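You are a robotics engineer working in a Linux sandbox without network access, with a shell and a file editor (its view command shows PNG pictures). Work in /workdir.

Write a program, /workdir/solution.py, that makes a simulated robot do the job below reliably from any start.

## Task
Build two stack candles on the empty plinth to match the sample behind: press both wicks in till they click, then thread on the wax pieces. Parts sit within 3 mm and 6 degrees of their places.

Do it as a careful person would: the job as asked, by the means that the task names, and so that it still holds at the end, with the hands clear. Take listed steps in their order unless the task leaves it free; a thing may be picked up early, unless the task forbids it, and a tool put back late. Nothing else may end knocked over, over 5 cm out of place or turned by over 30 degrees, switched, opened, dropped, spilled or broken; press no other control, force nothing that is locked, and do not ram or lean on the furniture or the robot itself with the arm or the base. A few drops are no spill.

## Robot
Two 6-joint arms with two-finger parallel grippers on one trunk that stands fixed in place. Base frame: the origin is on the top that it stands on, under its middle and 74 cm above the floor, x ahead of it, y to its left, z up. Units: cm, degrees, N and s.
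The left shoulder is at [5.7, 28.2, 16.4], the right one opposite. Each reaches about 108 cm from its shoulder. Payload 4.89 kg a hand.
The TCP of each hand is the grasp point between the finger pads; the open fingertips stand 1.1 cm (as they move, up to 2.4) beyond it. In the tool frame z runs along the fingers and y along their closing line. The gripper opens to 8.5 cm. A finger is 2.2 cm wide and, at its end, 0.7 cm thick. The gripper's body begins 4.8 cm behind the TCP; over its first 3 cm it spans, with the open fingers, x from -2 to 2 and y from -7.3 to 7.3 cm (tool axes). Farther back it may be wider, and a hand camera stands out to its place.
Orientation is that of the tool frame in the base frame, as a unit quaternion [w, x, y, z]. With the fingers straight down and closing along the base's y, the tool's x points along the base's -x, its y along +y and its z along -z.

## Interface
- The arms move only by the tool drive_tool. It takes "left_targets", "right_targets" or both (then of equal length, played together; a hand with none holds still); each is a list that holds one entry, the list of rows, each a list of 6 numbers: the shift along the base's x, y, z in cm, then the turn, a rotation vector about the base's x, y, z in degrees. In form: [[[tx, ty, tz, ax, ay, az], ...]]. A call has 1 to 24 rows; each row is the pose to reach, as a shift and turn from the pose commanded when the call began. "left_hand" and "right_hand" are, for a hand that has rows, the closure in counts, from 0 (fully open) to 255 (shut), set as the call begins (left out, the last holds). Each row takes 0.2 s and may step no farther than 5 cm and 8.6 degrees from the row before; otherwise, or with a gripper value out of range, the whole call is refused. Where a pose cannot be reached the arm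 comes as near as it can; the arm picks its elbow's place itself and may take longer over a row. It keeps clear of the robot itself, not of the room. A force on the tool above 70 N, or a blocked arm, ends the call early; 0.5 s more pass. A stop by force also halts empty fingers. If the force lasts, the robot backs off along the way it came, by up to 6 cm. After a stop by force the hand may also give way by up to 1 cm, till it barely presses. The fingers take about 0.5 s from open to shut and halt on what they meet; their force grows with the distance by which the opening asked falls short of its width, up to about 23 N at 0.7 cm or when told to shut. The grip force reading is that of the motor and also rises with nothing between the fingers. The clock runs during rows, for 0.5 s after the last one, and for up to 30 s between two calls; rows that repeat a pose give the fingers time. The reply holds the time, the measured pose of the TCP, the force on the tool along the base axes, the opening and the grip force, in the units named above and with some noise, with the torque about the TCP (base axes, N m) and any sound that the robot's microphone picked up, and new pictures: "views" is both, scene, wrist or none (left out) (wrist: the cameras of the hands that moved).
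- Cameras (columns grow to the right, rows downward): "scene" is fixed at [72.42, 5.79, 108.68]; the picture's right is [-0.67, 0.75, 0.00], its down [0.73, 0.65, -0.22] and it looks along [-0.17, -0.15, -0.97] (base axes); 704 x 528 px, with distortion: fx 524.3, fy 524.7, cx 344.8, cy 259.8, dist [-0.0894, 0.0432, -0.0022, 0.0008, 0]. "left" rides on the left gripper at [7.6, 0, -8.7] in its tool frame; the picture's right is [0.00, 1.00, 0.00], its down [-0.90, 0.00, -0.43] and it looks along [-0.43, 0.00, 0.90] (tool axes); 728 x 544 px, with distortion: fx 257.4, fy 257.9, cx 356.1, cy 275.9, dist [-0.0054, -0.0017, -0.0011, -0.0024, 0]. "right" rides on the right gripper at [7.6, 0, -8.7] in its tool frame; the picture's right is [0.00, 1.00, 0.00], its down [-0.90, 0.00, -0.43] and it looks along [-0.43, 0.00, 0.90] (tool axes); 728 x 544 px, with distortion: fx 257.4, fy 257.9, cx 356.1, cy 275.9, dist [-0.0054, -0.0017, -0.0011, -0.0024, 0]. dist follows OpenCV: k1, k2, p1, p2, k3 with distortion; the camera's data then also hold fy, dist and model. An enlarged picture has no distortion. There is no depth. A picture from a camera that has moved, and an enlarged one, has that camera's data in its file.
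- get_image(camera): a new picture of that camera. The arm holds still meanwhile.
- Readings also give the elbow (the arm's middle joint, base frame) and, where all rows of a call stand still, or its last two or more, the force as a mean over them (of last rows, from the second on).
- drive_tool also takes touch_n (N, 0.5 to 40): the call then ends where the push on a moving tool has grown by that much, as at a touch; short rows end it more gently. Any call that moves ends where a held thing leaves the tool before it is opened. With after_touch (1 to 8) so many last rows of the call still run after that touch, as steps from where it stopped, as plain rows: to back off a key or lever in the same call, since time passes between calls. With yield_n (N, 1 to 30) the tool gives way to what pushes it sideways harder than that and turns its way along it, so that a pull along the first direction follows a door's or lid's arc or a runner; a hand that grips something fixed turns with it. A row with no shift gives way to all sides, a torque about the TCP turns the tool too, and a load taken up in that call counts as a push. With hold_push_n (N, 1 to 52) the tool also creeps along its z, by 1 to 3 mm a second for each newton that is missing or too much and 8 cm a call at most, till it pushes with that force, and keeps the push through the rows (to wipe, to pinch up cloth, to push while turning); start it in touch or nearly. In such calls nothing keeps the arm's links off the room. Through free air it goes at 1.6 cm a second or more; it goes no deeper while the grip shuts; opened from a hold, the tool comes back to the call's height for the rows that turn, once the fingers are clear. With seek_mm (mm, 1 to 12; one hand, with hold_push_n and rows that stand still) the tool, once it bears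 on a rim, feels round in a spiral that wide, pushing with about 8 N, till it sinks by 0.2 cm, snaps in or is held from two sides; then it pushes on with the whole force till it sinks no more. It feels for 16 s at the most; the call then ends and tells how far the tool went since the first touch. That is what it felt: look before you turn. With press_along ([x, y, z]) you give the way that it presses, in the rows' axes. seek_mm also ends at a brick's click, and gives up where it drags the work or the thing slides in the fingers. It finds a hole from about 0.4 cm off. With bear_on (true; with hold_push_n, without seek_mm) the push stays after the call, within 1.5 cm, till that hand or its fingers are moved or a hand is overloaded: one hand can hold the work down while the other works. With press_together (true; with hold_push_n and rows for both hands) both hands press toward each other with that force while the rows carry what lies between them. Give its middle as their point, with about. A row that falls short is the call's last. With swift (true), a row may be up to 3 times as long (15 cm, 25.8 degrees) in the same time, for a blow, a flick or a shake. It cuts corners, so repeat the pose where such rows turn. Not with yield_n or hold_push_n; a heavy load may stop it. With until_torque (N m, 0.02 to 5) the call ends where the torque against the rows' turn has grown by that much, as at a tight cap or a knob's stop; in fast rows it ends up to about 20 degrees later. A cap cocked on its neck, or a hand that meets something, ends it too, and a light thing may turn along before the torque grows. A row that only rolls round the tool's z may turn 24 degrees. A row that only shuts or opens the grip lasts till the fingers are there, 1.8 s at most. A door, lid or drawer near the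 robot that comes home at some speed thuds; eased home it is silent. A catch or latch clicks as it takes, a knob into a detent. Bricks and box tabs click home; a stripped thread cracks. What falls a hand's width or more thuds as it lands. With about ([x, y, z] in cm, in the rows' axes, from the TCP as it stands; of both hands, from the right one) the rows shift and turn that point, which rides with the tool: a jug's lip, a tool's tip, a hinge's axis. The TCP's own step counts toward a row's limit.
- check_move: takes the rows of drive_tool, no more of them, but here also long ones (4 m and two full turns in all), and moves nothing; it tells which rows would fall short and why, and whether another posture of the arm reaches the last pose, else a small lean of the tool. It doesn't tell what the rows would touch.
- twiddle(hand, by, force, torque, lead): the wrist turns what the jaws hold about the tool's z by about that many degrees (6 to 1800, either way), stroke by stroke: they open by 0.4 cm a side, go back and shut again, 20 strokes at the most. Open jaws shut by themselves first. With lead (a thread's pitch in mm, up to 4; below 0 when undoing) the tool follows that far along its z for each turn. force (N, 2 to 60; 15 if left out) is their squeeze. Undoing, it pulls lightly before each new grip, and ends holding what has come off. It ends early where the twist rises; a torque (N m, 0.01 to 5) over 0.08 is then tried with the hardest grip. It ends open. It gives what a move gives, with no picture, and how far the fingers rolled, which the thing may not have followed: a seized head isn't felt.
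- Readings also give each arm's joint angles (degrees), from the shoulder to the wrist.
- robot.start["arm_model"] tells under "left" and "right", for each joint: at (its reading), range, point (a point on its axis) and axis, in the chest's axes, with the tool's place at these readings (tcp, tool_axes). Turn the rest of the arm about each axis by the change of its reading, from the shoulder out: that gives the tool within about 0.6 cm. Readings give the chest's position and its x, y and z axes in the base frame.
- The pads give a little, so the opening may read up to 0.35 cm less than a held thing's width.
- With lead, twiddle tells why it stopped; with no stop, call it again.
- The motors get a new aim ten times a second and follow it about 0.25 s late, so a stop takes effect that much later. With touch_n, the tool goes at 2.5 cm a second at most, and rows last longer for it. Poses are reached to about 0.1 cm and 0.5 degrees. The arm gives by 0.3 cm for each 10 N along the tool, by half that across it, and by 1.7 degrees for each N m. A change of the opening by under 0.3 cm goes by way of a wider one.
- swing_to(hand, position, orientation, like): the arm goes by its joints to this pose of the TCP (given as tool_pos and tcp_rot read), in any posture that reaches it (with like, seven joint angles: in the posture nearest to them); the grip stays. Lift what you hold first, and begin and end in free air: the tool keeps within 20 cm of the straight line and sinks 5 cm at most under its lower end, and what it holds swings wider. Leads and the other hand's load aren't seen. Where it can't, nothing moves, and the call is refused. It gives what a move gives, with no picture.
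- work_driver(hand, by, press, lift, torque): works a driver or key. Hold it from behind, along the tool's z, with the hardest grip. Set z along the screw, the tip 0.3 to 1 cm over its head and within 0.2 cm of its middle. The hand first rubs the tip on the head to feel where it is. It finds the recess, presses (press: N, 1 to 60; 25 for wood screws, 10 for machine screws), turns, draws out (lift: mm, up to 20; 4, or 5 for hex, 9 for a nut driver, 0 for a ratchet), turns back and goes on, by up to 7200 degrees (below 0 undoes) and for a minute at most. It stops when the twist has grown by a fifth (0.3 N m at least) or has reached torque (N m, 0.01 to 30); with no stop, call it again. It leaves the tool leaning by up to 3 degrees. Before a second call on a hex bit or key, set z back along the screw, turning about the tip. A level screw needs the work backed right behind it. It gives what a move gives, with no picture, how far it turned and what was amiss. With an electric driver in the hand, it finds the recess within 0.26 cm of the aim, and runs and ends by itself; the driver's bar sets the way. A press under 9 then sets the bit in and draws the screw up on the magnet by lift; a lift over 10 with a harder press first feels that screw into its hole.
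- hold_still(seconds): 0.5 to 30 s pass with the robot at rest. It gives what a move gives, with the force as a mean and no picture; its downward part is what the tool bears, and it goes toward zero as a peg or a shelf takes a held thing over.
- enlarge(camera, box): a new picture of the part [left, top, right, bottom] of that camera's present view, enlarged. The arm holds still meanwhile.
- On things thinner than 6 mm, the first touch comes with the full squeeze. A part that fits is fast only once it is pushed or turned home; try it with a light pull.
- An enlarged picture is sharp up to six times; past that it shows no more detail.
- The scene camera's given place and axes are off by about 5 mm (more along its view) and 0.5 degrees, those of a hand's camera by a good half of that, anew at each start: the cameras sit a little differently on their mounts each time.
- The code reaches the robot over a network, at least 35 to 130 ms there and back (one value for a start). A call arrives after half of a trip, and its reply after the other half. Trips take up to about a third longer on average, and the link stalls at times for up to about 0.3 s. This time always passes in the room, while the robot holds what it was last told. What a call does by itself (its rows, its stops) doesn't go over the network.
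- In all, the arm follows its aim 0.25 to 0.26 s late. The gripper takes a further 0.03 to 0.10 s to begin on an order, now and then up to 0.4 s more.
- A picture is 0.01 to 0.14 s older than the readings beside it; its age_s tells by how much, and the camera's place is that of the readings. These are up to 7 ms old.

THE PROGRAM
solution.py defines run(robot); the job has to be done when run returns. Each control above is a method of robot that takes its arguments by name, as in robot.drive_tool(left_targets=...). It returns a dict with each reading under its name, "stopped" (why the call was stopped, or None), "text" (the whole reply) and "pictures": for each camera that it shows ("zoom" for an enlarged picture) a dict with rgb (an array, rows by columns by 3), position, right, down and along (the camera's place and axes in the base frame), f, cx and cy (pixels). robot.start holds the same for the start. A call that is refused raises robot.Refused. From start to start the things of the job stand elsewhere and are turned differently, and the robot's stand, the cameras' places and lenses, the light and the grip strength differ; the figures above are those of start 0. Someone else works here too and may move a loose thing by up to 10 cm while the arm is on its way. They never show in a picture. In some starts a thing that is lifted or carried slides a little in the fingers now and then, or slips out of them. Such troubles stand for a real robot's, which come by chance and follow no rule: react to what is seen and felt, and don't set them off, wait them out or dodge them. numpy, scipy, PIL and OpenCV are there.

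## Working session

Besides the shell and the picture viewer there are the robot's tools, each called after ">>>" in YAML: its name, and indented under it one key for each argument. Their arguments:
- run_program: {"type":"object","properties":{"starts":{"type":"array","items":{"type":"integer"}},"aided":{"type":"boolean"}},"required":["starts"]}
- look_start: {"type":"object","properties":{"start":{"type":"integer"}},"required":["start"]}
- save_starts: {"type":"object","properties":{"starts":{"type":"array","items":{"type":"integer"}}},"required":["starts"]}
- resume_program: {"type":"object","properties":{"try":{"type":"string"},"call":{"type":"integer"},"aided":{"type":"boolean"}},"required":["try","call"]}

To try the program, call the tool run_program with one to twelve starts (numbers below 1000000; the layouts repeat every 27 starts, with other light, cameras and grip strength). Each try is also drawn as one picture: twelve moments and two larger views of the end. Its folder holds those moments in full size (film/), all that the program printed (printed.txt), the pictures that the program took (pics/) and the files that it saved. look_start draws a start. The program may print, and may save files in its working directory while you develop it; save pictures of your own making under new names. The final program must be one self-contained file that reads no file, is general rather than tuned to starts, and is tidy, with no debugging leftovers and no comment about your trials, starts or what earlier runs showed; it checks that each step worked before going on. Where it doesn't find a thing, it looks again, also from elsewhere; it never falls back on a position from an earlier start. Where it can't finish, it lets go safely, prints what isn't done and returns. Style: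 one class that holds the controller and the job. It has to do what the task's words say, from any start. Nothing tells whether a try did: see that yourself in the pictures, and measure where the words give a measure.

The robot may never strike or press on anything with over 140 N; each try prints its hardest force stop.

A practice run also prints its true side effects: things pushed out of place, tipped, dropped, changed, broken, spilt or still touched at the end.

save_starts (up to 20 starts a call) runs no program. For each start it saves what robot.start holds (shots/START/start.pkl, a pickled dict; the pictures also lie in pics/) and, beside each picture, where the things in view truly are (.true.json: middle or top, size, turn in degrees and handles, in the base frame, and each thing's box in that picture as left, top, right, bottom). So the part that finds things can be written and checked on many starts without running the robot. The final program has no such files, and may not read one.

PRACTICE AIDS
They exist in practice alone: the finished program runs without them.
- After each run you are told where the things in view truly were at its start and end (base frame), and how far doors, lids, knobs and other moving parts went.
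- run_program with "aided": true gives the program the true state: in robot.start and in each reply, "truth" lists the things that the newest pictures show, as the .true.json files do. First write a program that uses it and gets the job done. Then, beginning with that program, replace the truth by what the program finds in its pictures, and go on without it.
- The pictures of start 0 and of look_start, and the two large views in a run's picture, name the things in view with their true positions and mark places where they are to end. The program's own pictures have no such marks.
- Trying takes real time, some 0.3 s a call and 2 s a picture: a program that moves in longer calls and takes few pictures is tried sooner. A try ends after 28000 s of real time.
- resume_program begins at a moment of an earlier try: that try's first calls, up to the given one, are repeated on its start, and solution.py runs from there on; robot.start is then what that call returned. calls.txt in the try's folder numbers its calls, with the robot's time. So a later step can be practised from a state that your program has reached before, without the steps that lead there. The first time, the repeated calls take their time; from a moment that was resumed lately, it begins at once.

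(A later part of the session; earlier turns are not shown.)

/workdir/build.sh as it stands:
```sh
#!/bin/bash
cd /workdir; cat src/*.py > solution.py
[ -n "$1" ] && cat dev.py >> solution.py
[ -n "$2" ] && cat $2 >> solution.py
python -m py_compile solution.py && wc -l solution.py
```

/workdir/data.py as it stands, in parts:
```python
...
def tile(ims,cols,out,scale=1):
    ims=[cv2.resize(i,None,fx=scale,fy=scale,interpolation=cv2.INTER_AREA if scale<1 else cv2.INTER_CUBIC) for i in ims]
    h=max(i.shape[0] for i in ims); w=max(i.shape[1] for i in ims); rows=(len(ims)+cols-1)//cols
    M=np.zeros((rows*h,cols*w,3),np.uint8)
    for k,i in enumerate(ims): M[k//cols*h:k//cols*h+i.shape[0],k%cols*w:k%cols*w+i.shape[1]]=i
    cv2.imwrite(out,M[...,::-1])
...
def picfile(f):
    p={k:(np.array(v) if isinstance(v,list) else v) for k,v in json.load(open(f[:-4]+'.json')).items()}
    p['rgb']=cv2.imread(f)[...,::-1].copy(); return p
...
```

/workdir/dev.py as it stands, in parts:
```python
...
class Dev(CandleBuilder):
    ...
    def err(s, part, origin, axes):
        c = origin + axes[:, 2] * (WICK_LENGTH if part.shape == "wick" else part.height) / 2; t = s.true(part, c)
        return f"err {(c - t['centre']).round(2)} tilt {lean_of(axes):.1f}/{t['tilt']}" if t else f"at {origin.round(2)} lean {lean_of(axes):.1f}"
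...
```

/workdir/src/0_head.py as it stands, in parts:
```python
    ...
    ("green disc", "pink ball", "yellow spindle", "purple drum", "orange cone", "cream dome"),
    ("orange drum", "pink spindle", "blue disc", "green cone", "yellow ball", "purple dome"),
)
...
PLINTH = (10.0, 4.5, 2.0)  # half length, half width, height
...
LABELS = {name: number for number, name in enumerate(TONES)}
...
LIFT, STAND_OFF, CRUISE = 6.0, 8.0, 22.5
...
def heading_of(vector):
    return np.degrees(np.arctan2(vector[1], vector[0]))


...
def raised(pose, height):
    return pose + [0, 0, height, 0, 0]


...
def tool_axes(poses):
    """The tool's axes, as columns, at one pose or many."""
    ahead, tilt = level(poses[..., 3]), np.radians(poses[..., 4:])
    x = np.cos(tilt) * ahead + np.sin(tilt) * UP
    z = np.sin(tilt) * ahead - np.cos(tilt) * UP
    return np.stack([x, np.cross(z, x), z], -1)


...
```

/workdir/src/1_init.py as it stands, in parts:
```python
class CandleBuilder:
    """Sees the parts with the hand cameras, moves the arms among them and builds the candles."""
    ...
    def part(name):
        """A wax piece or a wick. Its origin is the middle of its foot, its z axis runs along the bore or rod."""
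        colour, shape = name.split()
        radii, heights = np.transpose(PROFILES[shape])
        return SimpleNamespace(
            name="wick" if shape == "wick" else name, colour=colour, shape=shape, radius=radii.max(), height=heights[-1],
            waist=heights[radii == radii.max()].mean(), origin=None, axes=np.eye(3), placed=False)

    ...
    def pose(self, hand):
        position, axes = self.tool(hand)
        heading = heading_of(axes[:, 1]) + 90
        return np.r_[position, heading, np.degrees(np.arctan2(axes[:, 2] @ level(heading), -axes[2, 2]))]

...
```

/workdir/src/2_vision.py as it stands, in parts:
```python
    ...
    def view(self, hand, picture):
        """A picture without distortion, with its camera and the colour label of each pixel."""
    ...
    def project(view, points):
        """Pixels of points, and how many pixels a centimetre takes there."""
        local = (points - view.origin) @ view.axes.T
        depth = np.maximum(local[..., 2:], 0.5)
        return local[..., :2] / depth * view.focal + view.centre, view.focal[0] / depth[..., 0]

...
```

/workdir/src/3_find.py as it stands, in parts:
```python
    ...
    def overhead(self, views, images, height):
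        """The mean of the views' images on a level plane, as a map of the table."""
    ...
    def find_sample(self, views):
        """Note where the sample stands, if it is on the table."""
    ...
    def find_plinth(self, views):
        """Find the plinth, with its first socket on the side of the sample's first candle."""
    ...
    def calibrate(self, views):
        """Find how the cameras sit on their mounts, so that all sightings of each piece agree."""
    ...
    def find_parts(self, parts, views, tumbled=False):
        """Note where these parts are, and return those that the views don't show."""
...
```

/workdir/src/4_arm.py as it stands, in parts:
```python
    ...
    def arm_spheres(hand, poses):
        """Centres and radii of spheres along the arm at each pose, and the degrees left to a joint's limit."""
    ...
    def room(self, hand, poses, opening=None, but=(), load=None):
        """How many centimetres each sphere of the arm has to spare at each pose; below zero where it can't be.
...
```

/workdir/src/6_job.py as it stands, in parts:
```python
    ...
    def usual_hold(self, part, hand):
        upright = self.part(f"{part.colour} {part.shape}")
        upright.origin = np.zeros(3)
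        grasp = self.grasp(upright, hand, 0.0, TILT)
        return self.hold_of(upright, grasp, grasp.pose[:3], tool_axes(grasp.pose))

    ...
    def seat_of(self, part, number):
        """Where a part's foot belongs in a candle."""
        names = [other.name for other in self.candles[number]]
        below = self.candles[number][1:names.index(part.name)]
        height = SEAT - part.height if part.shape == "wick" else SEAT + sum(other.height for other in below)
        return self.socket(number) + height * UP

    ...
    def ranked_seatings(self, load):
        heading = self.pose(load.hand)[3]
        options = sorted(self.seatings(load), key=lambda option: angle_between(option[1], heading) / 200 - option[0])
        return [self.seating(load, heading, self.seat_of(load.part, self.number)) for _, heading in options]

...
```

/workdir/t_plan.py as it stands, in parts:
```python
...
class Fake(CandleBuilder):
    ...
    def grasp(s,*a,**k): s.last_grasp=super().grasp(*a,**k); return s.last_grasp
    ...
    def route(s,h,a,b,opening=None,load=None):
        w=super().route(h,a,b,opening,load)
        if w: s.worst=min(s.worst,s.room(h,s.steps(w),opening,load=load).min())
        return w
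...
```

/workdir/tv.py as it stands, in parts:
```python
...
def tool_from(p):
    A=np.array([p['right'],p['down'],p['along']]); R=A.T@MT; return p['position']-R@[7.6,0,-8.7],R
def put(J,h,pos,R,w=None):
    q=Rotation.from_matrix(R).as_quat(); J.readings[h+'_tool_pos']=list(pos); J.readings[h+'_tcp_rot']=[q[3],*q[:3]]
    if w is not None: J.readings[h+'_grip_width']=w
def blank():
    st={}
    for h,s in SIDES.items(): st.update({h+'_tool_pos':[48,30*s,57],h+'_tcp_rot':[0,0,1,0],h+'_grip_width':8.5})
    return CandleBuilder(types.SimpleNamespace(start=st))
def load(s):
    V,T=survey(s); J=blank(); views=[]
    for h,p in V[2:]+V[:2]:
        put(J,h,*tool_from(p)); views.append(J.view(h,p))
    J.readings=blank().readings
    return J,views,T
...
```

```bash
cd /workdir; ls runs/026_start3/pics | head -30; ls runs/026_start3/film; cat td.py
```

```text
000_left.json
000_left.png
000_right.json
000_right.png
000_scene.json
000_scene.png
004_left.json
004_left.png
007_right.json
007_right.png
009_left.json
009_left.png
012_right.json
012_right.png
014_left.json
014_left.png
017_right.json
017_right.png
021_right.json
021_right.png
024_right.json
024_right.png
032_zoom.json
032_zoom.png
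035_zoom.json
035_zoom.png
049_zoom.json
049_zoom.png
051_zoom.json
051_zoom.png
00_0s.png
01_24s.png
02_62s.png
03_84s.png
04_120s.png
05_152s.png
06_212s.png
07_262s.png
08_367s.png
09_458s.png
10_597s.png
11_635s.png
from tv import *
import os
def views_from(run):
    """yield dump entries with rebuilt views"""
    D=pickle.load(open(f'{run}/dump.pkl','rb')); J=blank()
    for h in SIDES:
        p=picfile(f'{run}/pics/000_{h}.png'); put(J,h,*tool_from(p)); J.view(h,p)
    Z=dict(zip([int(l.split()[0]) for l in open(f'{run}/calls.txt') if 'enlarge' in l],sorted(glob.glob(f'{run}/pics/*_zoom.png'),key=lambda f:int(f.split('/')[-1].split('_')[0]))))
    def mk(n,h,tool,w):
        put(J,h,*tool,w); return J.view(h,picfile(Z[n]))
    for kind,n,h,name,tool,w,before,f,mounts in D:
        J.mounts=mounts
        yield J,kind,n,h,name,(mk(n,h,tool,w) if kind=='hold' else [mk(a,h,b,w) for a,b in zip(n,tool)]),before,f
if __name__=='__main__':
    ims=[]; want=eval(sys.argv[2])
    for J,kind,n,h,name,v,before,f in views_from(sys.argv[1]):
        if kind=='hold' and n in want:
            m=J.model_of(J.part(name)); ims.append(overlay(J,v,m,f.origin,f.axes,400,reach=.1))
        if kind=='target' and n[-1] in want and len(sys.argv)>3:
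            m=J.model(holes=[(0*UP,SOCKET_RADIUS,1)]) if name=='wick' else J.model(rod=np.linspace(-5,-.4,24))
            ims+=[overlay(J,a,m,f.origin,f.axes,400,reach=.1) for a in v]
    tile(ims,4,'pics/a.png')
```

View /workdir/runs/026_start14/film.png

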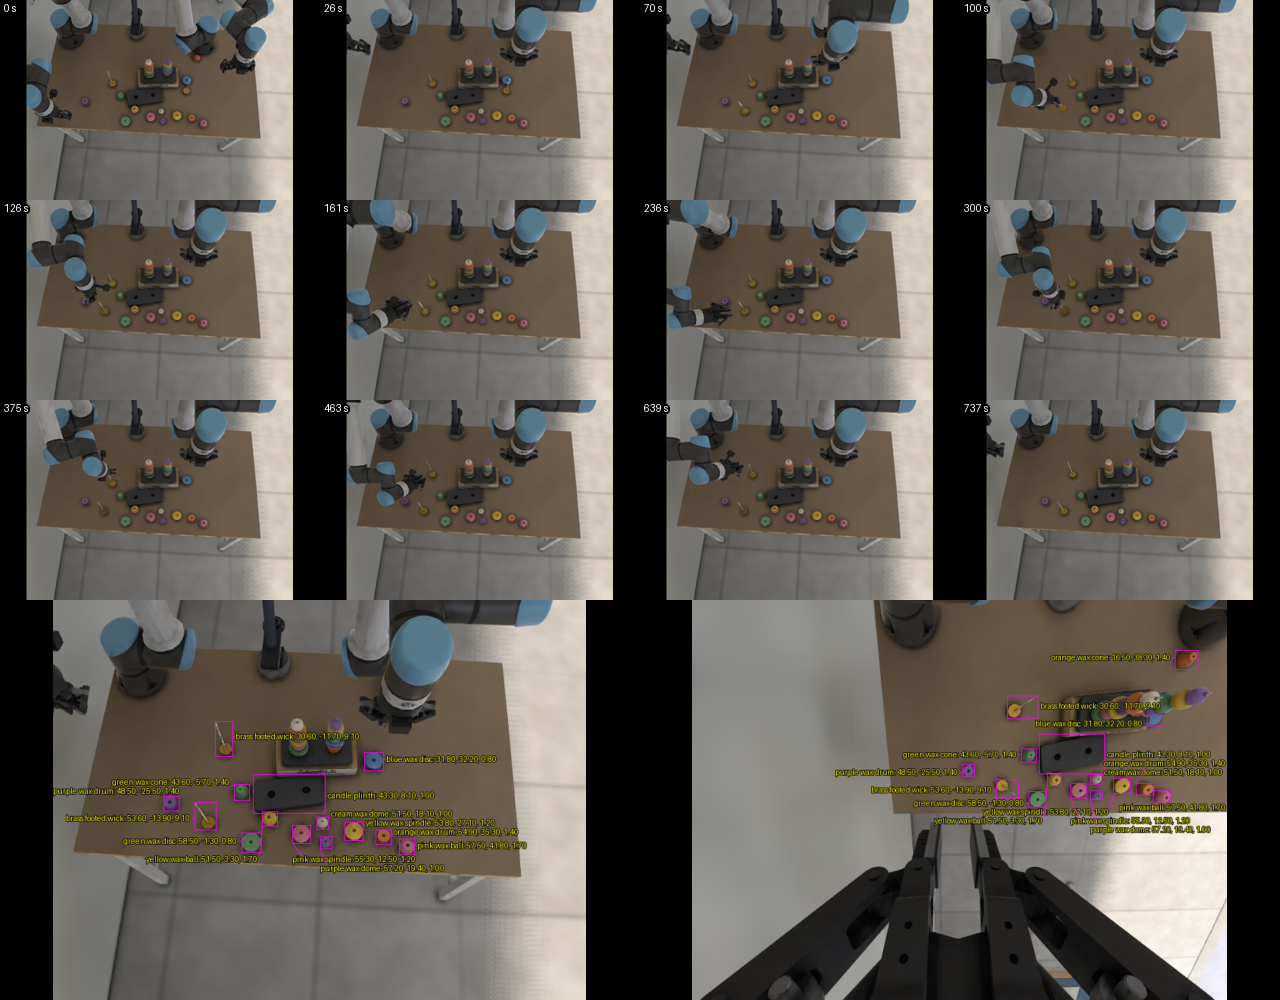

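```bash
cd /workdir; sed -n 158,183p runs/026_start16/calls.txt | tr '\n' ';'; cat tv.py t_find.py; cat data.py
```

```text
158 254.6 s drive_tool;159 259.2 s drive_tool;160 260.4 s drive_tool;161 260.5 s get_image;162 265.0 s drive_tool;163 266.0 s drive_tool;164 267.4 s drive_tool;165 269.7 s drive_tool;166 271.1 s drive_tool;167 272.4 s drive_tool;168 273.9 s drive_tool;169 275.3 s drive_tool;170 276.6 s drive_tool;171 278.0 s drive_tool;172 279.4 s drive_tool;173 280.7 s drive_tool;174 282.1 s drive_tool;175 283.4 s drive_tool;176 284.8 s drive_tool;177 286.2 s drive_tool;178 287.6 s drive_tool;179 288.9 s drive_tool;180 293.7 s drive_tool;181 298.0 s drive_tool;182 298.9 s drive_tool;183 300.5 s drive_tool;from data import *
import types,sys,time,glob
exec(''.join(open(f).read() for f in sorted(glob.glob('/workdir/src/*.py'))))
MT=np.array([[0,1,0],[-0.9026,0,-0.4304],[-0.4304,0,0.9026]])
def tool_from(p):
    A=np.array([p['right'],p['down'],p['along']]); R=A.T@MT; return p['position']-R@[7.6,0,-8.7],R
def put(J,h,pos,R,w=None):
    q=Rotation.from_matrix(R).as_quat(); J.readings[h+'_tool_pos']=list(pos); J.readings[h+'_tcp_rot']=[q[3],*q[:3]]
    if w is not None: J.readings[h+'_grip_width']=w
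def blank():
    st={}
    for h,s in SIDES.items(): st.update({h+'_tool_pos':[48,30*s,57],h+'_tcp_rot':[0,0,1,0],h+'_grip_width':8.5})
    return CandleBuilder(types.SimpleNamespace(start=st))
def load(s):
    V,T=survey(s); J=blank(); views=[]
    for h,p in V[2:]+V[:2]:
        put(J,h,*tool_from(p)); views.append(J.view(h,p))
    J.readings=blank().readings
    return J,views,T
def truth_of(part,T):
    c=[t for t in T if (('wick' in t['name']) if part.shape=='wick' else t['name']==f'{part.colour} wax {part.shape}')]
    if not c: return None
    if part.origin is None: return c[0]
    return min(c,key=lambda t:np.linalg.norm(np.array(t['centre'])-part.origin))
def centre(part): return part.origin+part.axes[:,2]*(WICK_LENGTH if part.shape=='wick' else part.height)/2
from tv import *
E=[];S=[]
for s in eval(sys.argv[1]):
    J,views,T=load(s); t0=time.time()
    sc=J.find_sample(views); t1=time.time(); J.calibrate(views); t2=time.time(); ok=J.find_plinth(views); t3=time.time()
    miss=J.find_parts(J.parts,views); m1=[p.name for p in miss]; miss=J.find_parts(miss,views,True); t4=time.time()
    ts=[t for t in T if 'sample' in t['name']]; tp=[t for t in T if 'plinth' in t['name']][0]
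    line=f'{s} sample {sc:.2f}'
    if J.stand and ts: line+=f" {(J.stand.origin-ts[0]['centre'])[:2].round(1)} {heading_of(J.stand.axes[:,0])-ts[0]['yaw']:.0f}"
    if ok: line+=f" plinth {J.plinth.score:.2f} {J.plinth.outline:.2f} {J.plinth.hole:.2f} {(J.plinth.origin-tp['centre'])[:2].round(2)} {heading_of(J.plinth.axes[:,0])-tp['yaw']:.0f}"
    err=[]
    for p in J.known_parts(J.sample_parts):
        e=centre(p)-truth_of(p,T)['centre']; err.append(e); S.append((p.name,p.fit.score))
        if np.linalg.norm(e)>.5: line+=f' !{p.name} {e.round(1)} {p.fit.score:.2f}'
    print(line,m1,[p.name for p in miss],np.abs(err).max(0).round(2),np.diff([t0,t1,t2,t3,t4]).round(1))
for n in dict.fromkeys(a for a,b in S): print(n,np.percentile([b for a,b in S if a==n],[0,10,50]).round(2),end='; ')
import glob,pickle,numpy as np,cv2
def survey(s):
    f=glob.glob(f'/workdir/runs/01[234]_start{s}/survey.pkl')[0]
    return pickle.load(open(f,'rb'))
def tile(ims,cols,out,scale=1):
    ims=[cv2.resize(i,None,fx=scale,fy=scale,interpolation=cv2.INTER_AREA if scale<1 else cv2.INTER_CUBIC) for i in ims]
    h=max(i.shape[0] for i in ims); w=max(i.shape[1] for i in ims); rows=(len(ims)+cols-1)//cols
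    M=np.zeros((rows*h,cols*w,3),np.uint8)
    for k,i in enumerate(ims): M[k//cols*h:k//cols*h+i.shape[0],k%cols*w:k%cols*w+i.shape[1]]=i
    cv2.imwrite(out,M[...,::-1])
import json
def picfile(f):
    p={k:(np.array(v) if isinstance(v,list) else v) for k,v in json.load(open(f[:-4]+'.json')).items()}
    p['rgb']=cv2.imread(f)[...,::-1].copy(); return p
def overlay(J,v,model,origin,axes,size=300,half=None,reach=.15):
    P=origin+(model.points if len(model.points) else np.array([h[0] for h in model.holes]) if len(model.holes) else model.rod[:,None]*[0,0,1])@axes.T
    uv,sc=J.project(v,P); c=(uv.max(0)+uv.min(0))/2; half=half or max((uv.max(0)-uv.min(0)).max()*.62,np.median(sc)*1.6)
    k=size/2/half; M=np.array([[k,0,size/2-k*c[0]],[0,k,size/2-k*c[1]]])
    im=cv2.warpAffine(v.rgb,M,(size,size),flags=cv2.INTER_CUBIC).clip(0,255).astype(np.uint8).copy()
    for kind,pts,n in J.features(v,model,origin,axes):
        g,ok=J.edges(v,kind,model.colour,pts,n,reach); u=J.project(v,pts)[0]
        for a,b,o in zip(u,u+n*g[:,None],ok):
            cv2.circle(im,tuple(np.round((M@[*a,1])*16).astype(int)),20,(255,255,255),-1,cv2.LINE_AA,4)
            if o: cv2.circle(im,tuple(np.round((M@[*b,1])*16).astype(int)),20,(255,0,0),-1,cv2.LINE_AA,4)
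    return im
```

```bash
cd /workdir; cat >> tv.py <<'E'
def load_run(run):
    """the survey views of a run"""
    J=blank(); views=[]
    fs=sorted(f for f in glob.glob(f'{run}/pics/*.png') if 'scene' not in f and 'zoom' not in f)[:8]
    for f in fs:
        h=f[:-4].split('_')[-1]; p=picfile(f); put(J,h,*tool_from(p)); views.append(J.view(h,p))
    J.readings=blank().readings
    return J,views
E
cat > t_pl.py <<'E'
from tv import *
J,views=load_run(sys.argv[1])
J.calibrate(views); print(J.find_sample(views), J.stand.origin, heading_of(J.stand.axes[:,0])); print(J.find_plinth(views), J.plinth)
images = [(view.label == LABELS["grey"]) * np.sign(-0.1 - view.light) - (view.label == LABELS["table"]) for view in views]
dark = J.overhead(views, images, PLINTH[2] / 2)
d=cv2.resize(((dark+1)*127).clip(0,255).astype(np.uint8),None,fx=2.27,fy=2.27)
tile([v.rgb.astype(np.uint8) for v in views]+[np.dstack([d]*3)],3,'pics/a.png',.6)
E
python t_pl.py runs/026_start14
```

```text
0.41481566 [32.  15.5  0. ] 95.0
True namespace(origin=array([-7.81687432e+00, -6.60621268e+01,  9.07834918e-11]), axes=array([[ 5.30950935e-01, -8.47402564e-01,  1.54240464e-10],
       [ 8.47402564e-01,  5.30950935e-01,  4.60706845e-10],
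       [-4.72298280e-10, -1.13908965e-10,  1.00000000e+00]]), outline=np.float64(0.22646999371146043), hole=np.float64(0.030836658974425668), rod=0.0, score=np.float32(0.63189757))
```

View /workdir/pics/a.png

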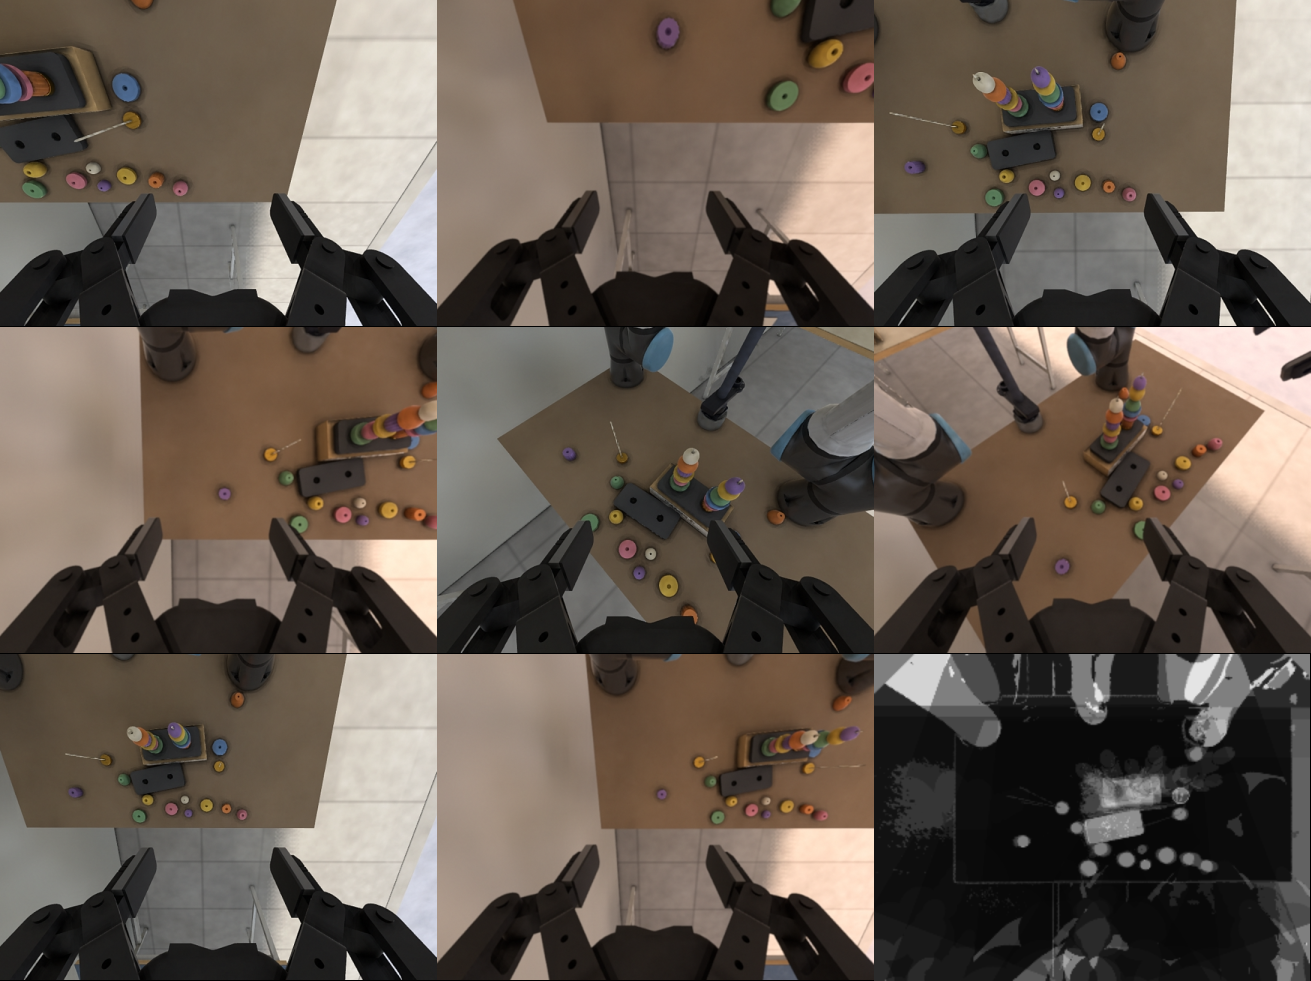

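```bash
cd /workdir; cat >> t_pl.py <<'E'
PAL=np.array([[140,100,60],[90,90,90],[255,255,220],[255,120,180],[255,128,0],[255,255,0],[0,200,0],[0,100,255],[160,0,255]],np.uint8)
print(J.table_tone)
tile([PAL[v.label] for v in views[2:6]]+[np.dstack([(128+v.light*100).clip(0,255).astype(np.uint8)]*3) for v in views[2:4]],3,'pics/a.png',.6)
for v in views:
    u=J.project(v,np.array([[43.3,8.1,2]]))[0][0].astype(int)
    if 0<u[0]<720 and 0<u[1]<540:
        c=v.rgb[u[1]-3:u[1]+4,u[0]-3:u[0]+4].mean((0,1)); l=np.log(c+3); print(v.hand,c.round(),round(l[0]-l[1]-J.table_tone[v.hand][0],2),round(l[2]-l[1]-J.table_tone[v.hand][1],2),v.light[u[1],u[0]].round(2),v.label[u[1],u[0]])
E
python t_pl.py runs/026_start14 | tail -9
```

```text
       [-4.72298280e-10, -1.13908965e-10,  1.00000000e+00]]), outline=np.float64(0.22646999371146043), hole=np.float64(0.030836658974425668), rod=0.0, score=np.float32(0.63189757))
{'left': (np.float32(0.14614439), np.float32(-0.1998477)), 'right': (np.float32(0.13601589), np.float32(-0.12723732))}
left [47. 48. 49.] -0.15 0.22 -0.58 1
left [47. 48. 49.] -0.16 0.22 -0.51 1
right [59. 53. 50.] -0.02 0.08 -0.49 0
left [44. 44. 45.] -0.16 0.22 -0.49 1
right [55. 49. 46.] -0.01 0.07 -0.51 0
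left [45. 45. 46.] -0.16 0.21 -0.51 1
right [56. 49. 46.] -0.01 0.07 -0.62 0
```

View /workdir/pics/a.png

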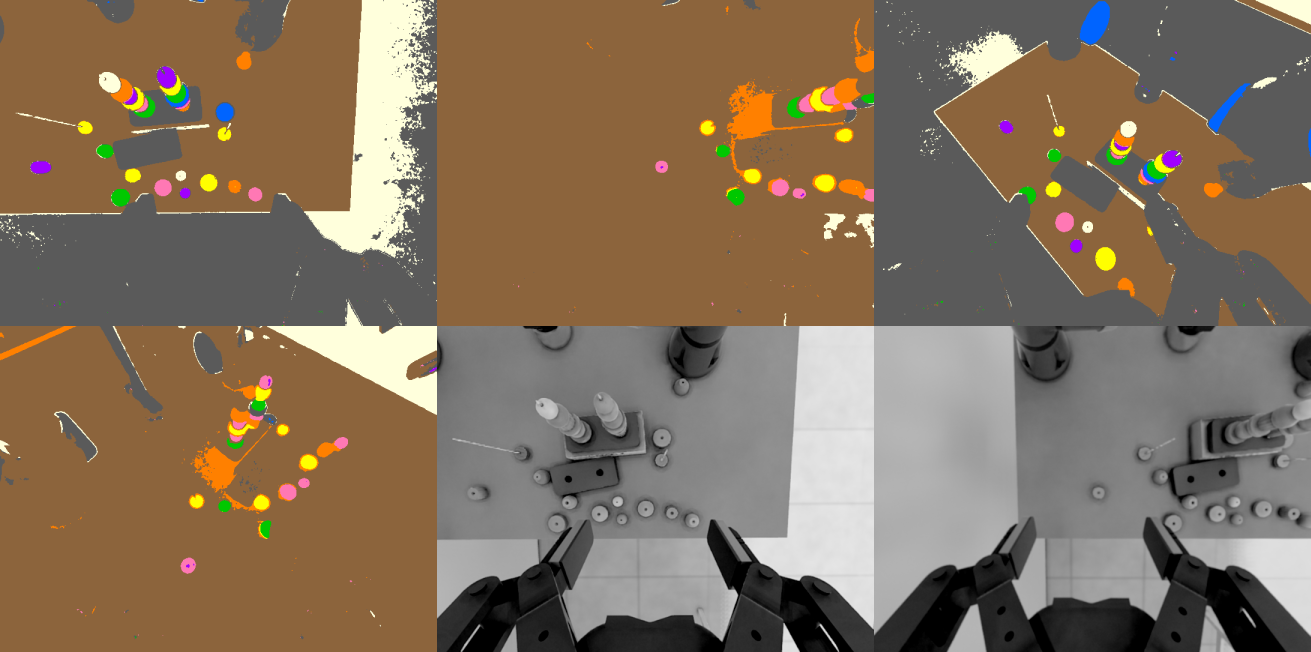

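```bash
cd /workdir; cat t_plan.py; cat > t16.py <<'E'
from tv import *
J,views=load_run('runs/026_start16')
J.calibrate(views); J.find_sample(views); J.find_plinth(views); J.find_parts(J.parts,views)
steps = [(candle[:count], part, number) for number, candle in enumerate(J.candles) for count, part in enumerate(candle)]
for below, part, J.number in sorted(steps, key=lambda step: J.seat_of(*step[1:])[2]):
    if part.name=='blue disc': break
    J.free_spots.append(part.origin); part.origin=J.seat_of(part,J.number); part.placed=True
print(J.stand.origin,J.plinth.origin)
g=J.grasp(part,'right',180.,50.); J.load=J.usual_hold(part,'right'); J.load.part=part; part.origin=None
p=raised(g.pose,LIFT); put(J,'right',p[:3],tool_axes(p),5.26)
first=J.ranked_seatings(J.load)[0][0]; print(p,first)
w=J.route('right',p,first,None,J.load); print(np.round(w,1)); P=J.steps(w); print(J.room('right',P,load=J.load).min(1).round(1)); print(J.arm_spheres('right',P)[2].round())
E
python t16.py
```

```text
# offline planner test with a kinematic fake robot and true poses
from tv import *
class Fake(CandleBuilder):
    def ask(s,c,**a):
        h=[k[:-8] for k in a if k.endswith('_targets')][0]; rows=np.array(a[h+'_targets'][0]); s.rows+=len(rows)
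        r0=np.r_[np.zeros((1,6)),rows]; d=np.diff(r0,axis=0)
        assert len(rows)<=24 and np.linalg.norm(d[:,:3],axis=1).max()<5 and np.linalg.norm(d[:,3:],axis=1).max()<8.6,d.round(1)
        p,R=s.tool(h); w=None; st=None
        if h+'_hand' in a:
            w=8.5*(1-a[h+'_hand']/255)
            if s.last_grasp and np.linalg.norm(p-s.last_grasp.pose[:3])<1: w=max(w,s.last_grasp.width)
        if a.get('touch_n')==2.5: rows[-1,2]+=.6; s.clicked[s.number]=True; st='as was asked'
        if a.get('touch_n')==2: rows[-1,2]+=2; st='as was asked'
        put(s,h,p+rows[-1,:3],Rotation.from_rotvec(rows[-1,3:],degrees=True).as_matrix()@R,w); return {'stopped':st}
    def photo(s,*a): return None
    def still_there(s,*a): return True
    def holds_well(s,v): return s.load.usual
    def measure_seat(s,p,v): return s.seat_of(p,s.number)
    def check_seated(s,p,v): p.placed=True; p.origin=s.seat_of(p,s.number); p.axes=np.eye(3)
    def search(s,p,near):
        assert p.origin is not None,'unseen'
        if lean_of(p.axes)<25: p.axes=np.eye(3); p.origin=p.origin*[1,1,0]
    def grasp(s,*a,**k): s.last_grasp=super().grasp(*a,**k); return s.last_grasp
    def ranked_grasps(s,p):
        r=super().ranked_grasps(p)
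        if r: g=r[0]; s.log.append([g.hand[0] if g.usual else g.hand[0].upper(),s.room(g.hand,s.steps([g.high,g.near,g.pose,raised(g.pose,LIFT)],1.5),g.opening,[p]).min(),9])
        else: raise AssertionError('no grasp')
        return r
    def put_in_place(s):
        r=s.seatings(s.load); s.log[-1][2]=-np.log(-max(r)[0]/4) if r else -9; return super().put_in_place()
    def route(s,h,a,b,opening=None,load=None):
        w=super().route(h,a,b,opening,load)
        if w: s.worst=min(s.worst,s.room(h,s.steps(w),opening,load=load).min())
        return w
import os
def world(s):
    f=f'/tmp/world{s}.pkl'
    if not os.path.exists(f):
        J,views,T=load(s); J.calibrate(views); J.find_sample(views); J.find_plinth(views); J.find_parts(J.find_parts(J.parts,views),views,True)
        pickle.dump({k:v for k,v in vars(J).items() if k!='robot'},open(f,'wb'))
    J=Fake(blank().robot); vars(J).update(pickle.load(open(f,'rb'))); J.rows=0; J.log=[]; J.last_grasp=None; J.worst=9
    for h in SIDES: p=mirrored(PARKED,h); put(J,h,p[:3],tool_axes(p)); J.aims[h]=J.tool(h); J.readings[h+'_ft_force']=[0,0,0]
    return J
if __name__=='__main__':
  for s in eval(sys.argv[1]):
    J=world(s); t0=time.time()
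    steps=[(part, number) for number, candle in enumerate(J.candles) for part in candle]
    try:
        for part,J.number in sorted(steps,key=lambda st:J.seat_of(*st)[2]): J.install(part)
        for h in SIDES: J.park(h)
        msg='ok'
    except (RuntimeError,AssertionError) as e: msg=f'FAIL {part.name} {part.origin} {e}'
    print(s-27,msg,''.join(l[0] for l in J.log),'grasp',np.sort([l[1] for l in J.log])[:3].round(1),'seat',np.sort([l[2] for l in J.log])[:3].round(1),'route %.1f'%J.worst,J.rows,'rows %.0fs'%(time.time()-t0),flush=True)
[-13.   -2.5   0. ] [ 1.14264951e+01 -1.45730849e+00 -1.55414093e-09]
[ 17.4249829   34.16133947   8.44401093 180.          50.        ] [ 14.49689383  11.05634257  23.04401093 210.          50.        ]
[[ 17.4  34.2   8.4 180.   50. ]
 [ 17.4  34.2  24.  180.   50. ]
 [ 14.5  11.1  24.  210.   50. ]
 [ 14.5  11.1  23.  210.   50. ]]
[2.3 2.3 2.3 2.4 3.2 4.6 4.8 4.3 2.9 3.4 3.4 2.9 2.7 2.8 3.2 3.9 4.4 4.2
 4.4 4.7 5.  4.6]
[30. 31. 32. 30. 28. 26. 24. 22. 19. 22. 25. 28. 31. 34. 37. 40. 43. 46.
 48. 51. 54. 55.]
```

```bash
cd /workdir; cat > exp.py <<'E'

def run(robot):
    s=CandleBuilder(robot); print(s.pose("right").round(1), s.readings["left_joint angles"], s.readings["right_joint angles"])
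    t0=time.time(); r=robot.check_move(right_targets=[[[0,0,3*k,0,0,0] for k in range(1,7)]+[[-3,-23,15,0,0,30]]]); print(time.time()-t0, {k:v for k,v in r.items() if k not in s.readings or k=="text"})
    r=robot.check_move(right_targets=[[[10,0,5,0,0,0],[10,-20,15,0,0,30]]]); print({k:v for k,v in r.items() if k not in s.readings or k=="text"})
    r=robot.drive_tool(right_targets=[[[0,0,3*k,0,0,0] for k in range(1,6)]],views="scene"); print(r["text"][:900])
E
./build.sh dev exp.py
```

```text
1246 solution.py
```

>>> resume_program:
  try: "026_start16"
  call: 164
  aided: true

```text
start 16: the program ran to its end; ended at 269 s after 3 calls; force stops 0; side effects: stack blue disc is still touched; picture: runs/027_start16/film.png
truly, at the start (base frame, cm): candle plinth middle [11.3, -1.5, 1.0], turned 89.0 degrees; green wax disc middle [38.4, -2.2, 0.8], turned 127.0 degrees; pink wax ball middle [36.1, 40.9, 1.7], turned 21.0 degrees; yellow wax spindle middle [40.1, 14.4, 1.2], turned -24.0 degrees; purple wax drum middle [30.1, -3.3, 1.4], turned 17.0 degrees; orange wax cone middle [34.9, 7.0, 1.4], turned -101.0 degrees; cream wax dome middle [19.2, -26.9, 1.0], turned -17.0 degrees; orange wax drum middle [24.9, 9.4, 1.4], turned -126.0 degrees; pink wax spindle middle [22.1, -18.1, 1.2], turned 125.0 degrees; blue wax disc middle [16.5, 34.0, 0.8], turned -148.0 degrees; green wax cone middle [32.6, -22.0, 1.4], turned -170.0 degrees; yellow wax ball middle [5.8, -28.6, 1.7], turned 164.0 degrees; purple wax dome middle [24.2, 29.4, 1.0], turned 37.0 degrees; brass footed wick middle [9.2, -18.4, 9.1], turned 62.0 degrees; brass footed wick middle [12.7, 18.2, 9.1], turned 129.0 degrees
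truly, at the end (base frame, cm): candle plinth middle [11.3, -1.5, 1.0], turned 89.0 degrees; green wax disc middle [11.3, -6.6, 3.7], turned 128.0 degrees; pink wax ball middle [11.3, -6.5, 6.2], turned 36.0 degrees; yellow wax spindle middle [11.3, -6.5, 9.1], turned -25.0 degrees; purple wax drum middle [30.1, -3.3, 1.4], turned 17.0 degrees; orange wax cone middle [34.9, 7.0, 1.4], turned -101.0 degrees; orange wax drum middle [11.4, 3.5, 4.3], turned -171.0 degrees; pink wax spindle middle [11.3, 3.5, 6.9], turned 124.0 degrees; blue wax disc middle [16.3, 34.1, 21.8], turned -148.0 degrees; green wax cone middle [32.6, -22.0, 1.4], turned -170.0 degrees; purple wax dome middle [24.2, 29.4, 1.0], turned 37.0 degrees; brass footed wick middle [11.3, -6.5, 10.3], turned 32.0 degrees; brass footed wick middle [11.4, 3.5, 10.3], turned 129.0 degrees
[ 17.4  34.    8.6 180.1  50.1] [-1.7, 4.8, 0.0, 51.2, 45.9, 90.4, -1.6] [59.0, 54.7, 0.0, 52.6, 75.6, 49.0, 46.8]
0.28516507148742676 {'text': 'right hand would fall short: row 7 (row 7: the arm would meet the other arm; short by 16.2 cm and 21.0 degrees; another posture of the arm reaches the last pose)', 'right hand would fall short': 'row 7 (row 7: the arm would meet the other arm; short by 16.2 cm and 21.0 degrees; another posture of the arm reaches the last pose)'}
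{'text': 'every row is in reach', 'every row is in reach': ''}
time: 269.1
left_tool_pos: [48.05, 30.02, 55.04]
left_tcp_rot: [-0.089, -0.001, 0.996, 0.001]
left_ft_force: [-0.6, 0.0, 0.5]
left_ft_torque: [0.0, 0.01, 0.02]
left_grip_width: 8.51
left_finger_force: 0.1
left_joint angles: [-1.7, 4.8, 0.0, 51.2, 45.9, 90.4, -1.6]
left_elbow: [9.53, 41.47, 58.71]
right_tool_pos: [17.34, 34.06, 23.45]
right_tcp_rot: [-0.423, -0.001, 0.906, 0.0]
right_ft_force: [0.5, 0.8, -0.7]
right_ft_torque: [-0.02, 0.02, -0.02]
right_grip_width: 5.29
right_finger_force: 25.8
right_joint angles: [59.1, 50.8, 0.0, 37.8, 57.0, 49.0, 46.9]
right_elbow: [22.25, -13.46, 43.54]
right joints allow a turn about the tool's z of: [120.0, -220.0]
chest position: [-0.0, -0.0, 16.38]
chest axes: [[1.0, 0.0, 0.0], [0.0, 1.0, 0.0], [0.0, 0.0, 1.0]]
```

```bash
cd /workdir; cat > t_pop.py <<'E'
import sys,re,numpy as np
def vec(s): return np.array([float(x) for x in re.findall(r'-?\d+\.?\d*(?:e[-+]?\d+)?',s)])
for run in sys.argv[1:]:
    T=open(run+'/log.txt').read()
    for blk in T.split('] == ')[1:]:
        name=blk.split('\n')[0]
        if 'wick' in name: continue
        m=re.findall(r'target \[.*?\] off \[(.*?)\].*heading (-?\d+)',blk); l=re.findall(r'let go at \[(.*?)\]',blk); a=re.findall(r'align (\d+) \[(.*?)\] \[(.*?)\] lean (\S+)',blk); h=re.findall(r'hold True.*err.*?tilt (\S+)',blk); g=re.findall(r'grasp .*?\] (\w+)',blk)
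        if not(m and l and a): continue
        d=vec(l[-1])[:2]-vec(m[-1][0]); hd=np.radians(float(m[-1][1])); p=vec(a[-1][2]); sh=np.array([6,42 if g[-1]=='left' else -42]); rad=p[:2]-24.2*.766*np.array([np.cos(hd),np.sin(hd)])-sh; dist=np.linalg.norm(rad); rad/=dist
        print(run[5:],f'{name:18}',g[-1][0],'POP' if 'pop' in blk else '   ',f'rad {d@rad:5.2f} tan {d@[-rad[1],rad[0]]:5.2f} dist {dist:3.0f} lean',a[-1][3],h[-1] if h else '')
E
python t_pop.py runs/025_start* runs/026_start8 runs/026_start16
```

```text
025_start1 orange drum 1      l     rad  0.00 tan -0.07 dist  69 lean 0.2 0.9/0
025_start1 green disc 0       r POP rad -0.04 tan  0.03 dist  50 lean 0.3 0.2/0
025_start1 pink ball 0        r     rad  0.02 tan  0.03 dist  47 lean 0.1 0.3/0
025_start1 pink spindle 1     r     rad  0.01 tan  0.02 dist  61 lean 0.2 0.6/0
025_start1 yellow spindle 0   r     rad  0.05 tan  0.06 dist  43 lean 0.3 1.8/2
025_start1 blue disc 1        r POP rad -0.03 tan  0.05 dist  59 lean 0.4 0.4/0
025_start1 green cone 1       r     rad -0.04 tan  0.01 dist  59 lean 0.2 0.8/1
025_start1 purple drum 0      r     rad -0.00 tan  0.02 dist  50 lean 0.3 0.9/0
025_start1 yellow ball 1      r     rad -0.04 tan  0.04 dist  59 lean 0.5 0.5/1
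025_start1 orange cone 0      r     rad -0.01 tan  0.01 dist  43 lean 0.2 0.9/1
025_start1 purple dome 1      r     rad  0.02 tan  0.03 dist  56 lean 0.1 1.0/1
025_start1 cream dome 0       r     rad  0.04 tan  0.02 dist  50 lean 0.1 1.0/1
025_start4 orange drum 1      r     rad -0.01 tan  0.02 dist  60 lean 0.0 0.0/0
025_start4 green disc 0       r     rad -0.04 tan  0.03 dist  48 lean 0.1 0.4/0
025_start4 pink ball 0        l     rad -0.04 tan  0.02 dist  69 lean 0.2 0.6/1
025_start4 pink spindle 1     l     rad -0.01 tan -0.03 dist  56 lean 0.3 2.0/2
025_start4 yellow spindle 0   l POP rad -0.00 tan  0.01 dist  69 lean 0.2 2.1/3
025_start4 blue disc 1        l     rad -0.01 tan -0.04 dist  52 lean 0.1 0.1/0
025_start4 green cone 1       r     rad -0.07 tan -0.01 dist  69 lean 0.2 0.1/0
025_start4 purple drum 0      r     rad -0.03 tan -0.01 dist  48 lean 0.1 0.5/0
025_start4 yellow ball 1      r     rad  0.02 tan -0.06 dist  60 lean 0.3 0.4/1
025_start4 orange cone 0      r     rad  0.03 tan  0.04 dist  48 lean 0.1 0.0/0
025_start4 purple dome 1      l     rad  0.00 tan  0.00 dist  56 lean 0.3 1.1/0
025_start4 cream dome 0       r     rad  0.01 tan  0.00 dist  52 lean 0.3 1.2/1
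025_start7 green disc 0       r     rad  0.01 tan  0.00 dist  56 lean 0.2 0.4/0
025_start7 orange drum 1      l     rad  0.03 tan  0.02 dist  61 lean 0.2 0.1/0
025_start7 pink ball 0        l     rad  0.02 tan -0.02 dist  58 lean 0.2 0.2/0
025_start7 pink spindle 1     l     rad  0.00 tan  0.02 dist  60 lean 0.1 1.1/1
025_start7 yellow spindle 0   l POP rad -0.01 tan  0.01 dist  66 lean 0.2 1.5/3
025_start7 blue disc 1        l     rad -0.03 tan -0.00 dist  60 lean 0.2 0.3/0
025_start7 green cone 1       l POP rad -0.05 tan  0.05 dist  61 lean 0.3 0.6/0
025_start7 purple drum 0      l POP rad  0.01 tan -0.01 dist  54 lean 0.1 0.4/1
025_start7 yellow ball 1      l     rad  0.03 tan  0.02 dist  61 lean 0.4 1.0/0
025_start7 orange cone 0      l     rad -0.02 tan -0.01 dist  67 lean 0.1 0.2/0
025_start7 cream dome 0       l     rad  0.04 tan  0.00 dist  64 lean 0.3 0.7/2
025_start7 purple dome 1      l     rad  0.01 tan  0.00 dist  61 lean 0.2 0.5/0
026_start8 orange drum 1      l     rad -0.04 tan -0.03 dist  58 lean 0.1 0.2/0
026_start8 green disc 0       r     rad  0.02 tan -0.00 dist  56 lean 0.2 0.1/0
026_start8 pink ball 0        l POP rad  0.03 tan  0.00 dist  65 lean 0.1 0.1/0
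026_start8 pink spindle 1     l POP rad  0.04 tan -0.00 dist  50 lean 0.2 1.6/3
026_start8 yellow spindle 0   l     rad -0.04 tan -0.01 dist  65 lean 0.2 1.1/1
026_start8 blue disc 1        l     rad -0.02 tan -0.04 dist  50 lean 0.0 0.0/0
026_start8 green cone 1       l     rad -0.05 tan -0.01 dist  41 lean 0.3 0.4/0
026_start8 purple drum 0      l POP rad -0.02 tan  0.01 dist  68 lean 0.3 1.0/0
026_start8 yellow ball 1      l     rad  0.01 tan -0.02 dist  58 lean 0.1 0.1/0
026_start8 orange cone 0      l     rad  0.02 tan  0.05 dist  68 lean 0.1 0.1/0
026_start8 purple dome 1      l     rad  0.04 tan  0.01 dist  58 lean 0.2 0.4/1
026_start8 cream dome 0       r POP rad  0.01 tan -0.01 dist  59 lean 0.2 0.5/0
026_start16 orange drum 1      r POP rad  0.01 tan  0.00 dist  60 lean 0.1 2.1/1
026_start16 green disc 0       r     rad -0.03 tan  0.01 dist  39 lean 0.1 0.5/0
026_start16 pink ball 0        r     rad  0.03 tan  0.03 dist  39 lean 0.2 0.2/0
026_start16 pink spindle 1     r     rad  0.01 tan  0.06 dist  56 lean 0.3 0.3/0
026_start16 yellow spindle 0   r     rad  0.02 tan  0.04 dist  43 lean 0.2 1.3/2
026_start16 purple drum 0      r     rad  0.05 tan  0.04 dist  39 lean 0.4 0.4/1
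026_start16 orange cone 0      r     rad  0.01 tan  0.03 dist  39 lean 0.4 0.3/1
026_start16 cream dome 0       r     rad  0.06 tan  0.01 dist  39 lean 0.2 1.1/0
```

```bash
cd /workdir; for r in runs/020_start*; do echo $r; grep -E "==|heard|let go|align" $r/log.txt | sed -n '9,200p' | cut -c1-60 | awk '{printf "%s ; ", $0} /==/{printf "\n"}' | sed 's/  */ /g' | cut -c1-250; done; tail -40 runs/020_start4/solution.py
```

```text
runs/020_start1
[88|103] == orange drum 1 ; 
[112|138] align 10 [0.03 0.04] [35.63 -7.81 23.5 ] lean 0.3 ; [115|142] heard pop ; [117|150] heard snap ; [117|150] let go at [ 0.16 0.12 -0.12] ; [120|153] == green disc 0 ; 
[136|180] align 1 [-0.02 0.02] [ 34.25 -17.96 23.01] lean ; [137|184] heard pop ; [138|185] heard snap, thud ; [142|189] == pink ball 0 ; 
[165|222] align 9 [ 0.02 -0.02] [ 34.37 -18.26 23.06] lean ; [167|226] heard thud ; [171|231] == pink spindle 1 ; 
[185|253] align 1 [ 0.02 -0.01] [35.36 -7.62 23.23] lean 0. ; [188|256] heard pop ; [190|264] heard snap ; [190|264] let go at [ 0.16 -0.06 0.02] ; [193|266] == yellow spindle 0 ; 
[214|293] align 10 [-0.03 -0.01] [ 34.25 -18.52 23.01] lea ; [220|303] == blue disc 1 ; 
[235|329] align 1 [0. 0.01] [35.22 -7.13 22.99] lean 0.2 ; [241|337] heard pop ; [243|343] heard snap ; [243|343] let go at [ 0.04 0.25 -0.02] ; [246|345] == green cone 1 ; 
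[260|366] align 2 [-0.01 -0.02] [35.35 -6.95 23.33] lean 0. ; [262|369] heard pop ; [264|376] heard snap ; [264|376] let go at [ 0.02 0.19 -0.08] ; [267|379] == purple drum 0 ; 
[282|405] align 2 [-0.02 -0.01] [ 34.61 -18.1 23.13] lean ; [288|415] == yellow ball 1 ; 
[301|436] align 1 [ 0. -0.01] [35.49 -7.84 23.32] lean 0. ; [304|439] heard pop ; [306|445] heard snap ; [306|445] let go at [ 0.13 -0.06 0.09] ; [309|447] == orange cone 0 ; 
[322|470] align 0 [ 0.03 -0. ] [ 34.29 -18.53 22.94] lean ; [328|479] == purple dome 1 ; 
[343|502] align 2 [0.02 0.03] [35.79 -8.2 23.01] lean 0.3 ; [345|504] heard pop ; [350|512] heard snap ; [350|512] let go at [0.35 0.01 0.16] ; [351|513] heard pop ; [357|522] heard snap ; [359|525] == cream dome 0 ; 
[380|551] align 10 [ 0.04 -0.02] [ 34.7 -18.12 22.98] lea ; 
runs/020_start4
[73|94] == orange drum 1 ; 
[92|118] align 8 [ 0.01 -0.01] [32.81 2.78 23.32] lean 0.1 ; [96|122] heard pop ; [98|130] heard snap ; [98|130] let go at [ 0.13 0.02 -0.05] ; [101|133] == green disc 0 ; 
[116|152] align 3 [0.01 0. ] [30.58 -7.18 23.05] lean 0.4 ; [117|156] heard pop ; [118|157] heard snap, thud ; [122|162] == pink ball 0 ; 
[145|194] align 10 [0.07 0.1 ] [31.21 -6.98 23.14] lean 0.2 ; [146|198] heard pop ; [147|199] heard snap, thud ; [151|203] == pink spindle 1 ; 
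[173|229] align 10 [ 0.09 -0.02] [32.92 3.38 23.41] lean 2 ; [178|235] heard pop ; [185|246] let go at [ 0.19 0.27 -0.03] ; [191|256] heard snap ; [193|258] == yellow spindle 0 ; 
[215|285] align 10 [0.05 0.01] [31.15 -7.07 22.88] lean 1.0 ; [217|289] heard thud ; [221|294] == blue disc 1 ; 
[236|317] align 2 [ 0.01 -0.02] [32.57 3.61 23.05] lean 0. ; [238|319] heard pop ; [246|330] let go at [0.18 0.21 0.11] ; [255|343] heard snap ; [256|344] == green cone 1 ; 
[271|372] align 1 [ 0.03 -0.02] [32.74 3.87 23.38] lean 3. ; [273|375] heard pop ; [288|389] heard snap ; [288|389] let go at [0.01 0.12 0.11] ; [289|390] heard pop ; [300|403] heard snap ; [301|405] == purple drum 0 ; 
[349|481] align 10 [-0.01 0.06] [31.03 -6.98 23.22] lean 0 ; [350|485] heard pop ; [351|486] heard snap ; [355|490] == yellow ball 1 ; 
[377|518] align 10 [0.02 0.01] [32.99 2.73 23.24] lean 0.8 ; [381|522] heard pop ; [383|528] heard snap ; [383|528] let go at [ 0.04 -0.07 -0.05] ; [386|531] == orange cone 0 ; 
[408|558] align 10 [-0.02 -0.04] [30.99 -7.41 23.13] lean 1 ; [409|562] heard pop ; [417|573] heard snap ; [419|576] == purple dome 1 ; 
[434|598] align 3 [ 0.01 -0.02] [32.87 2.71 23.36] lean 0. ; [441|608] heard pop ; [443|610] heard snap ; [443|610] let go at [0.22 0.07 0.1 ] ; [446|612] == cream dome 0 ; 
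[468|640] align 10 [-0.02 -0.04] [31.02 -7.13 23.08] lean 0 ; 
    def check_seated(s, part, views):
        super().check_seated(part, views); s.say(" seated", part.placed, f"{s.seat_share:.2f}", s.err(part, s.seat_of(part, s.number), np.eye(3)))
    def run(s):
        try: super().run()
        finally:
            pickle.dump(s.dump, open("dump.pkl", "wb")); print(s.sounds, s.n, "calls", round(s.readings["time"]), "s", round(time.time() - s.t0), "real")


def run(robot):
    Dev(robot).run()


class Exp(Dev):
    def align(s, load, seat):
        super().align(load, seat)
        if load.part.shape == "wick": return
        hand = load.hand
        def state():
            p, R = s.tool(hand); f = p + R @ load.origin; ax = (R @ load.axes)[:, 2]
            z = min(WICK_TOP, f[2] + load.part.height); e = [(f + ax * (h - f[2]) - seat)[:2] for h in (f[2], z)]
            pan = heading_of(p - RIGHT_SHOULDER * [1, -SIDES[hand], 1]); M = np.array([level(pan)[:2], level(pan + 90)[:2]])
            s.say("     in %.2f" % (WICK_TOP - f[2]), "rad/tan foot", (M @ e[0]).round(3), "top", (M @ e[1]).round(3)); return f[2]
        z = state()
        if s.number == 0:
            s.shift(hand, (WICK_TOP - 0.9 - z) * UP, 0.15); state(); s.say("     DROP")
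            s.grip(hand, load.opening); s.shift(hand, 0 * UP); s.load = None
            s.shift(hand, -STAND_OFF * s.tool(hand)[1][:, 2]); s.sounds += "v"
            load.part.origin = s.seat_of(load.part, s.number); load.part.placed = True
            s.check_seated(load.part, s.views_of(load.part.origin, 24, 1))
            raise RuntimeError("dropped")
        for d in (1.3, .4, .4, .5, .7, 1, 2, 2, 2, 2, 2):
            if z - d < seat[2] + 1 or not s.clicked[s.number]: break
            s.shift(hand, -d * UP, 0.3); z = state()
        s.shift(hand, (seat[2] + 1 - z) * UP, 0.8); state()
        s.shift(hand, -1.6 * UP, 0.07, touch_n=2.5); s.press(hand); s.let_go(); s.check_seated(load.part, [s.photo(hand)])
        raise RuntimeError("guided")


def run(robot):
    Exp(robot).run()
```

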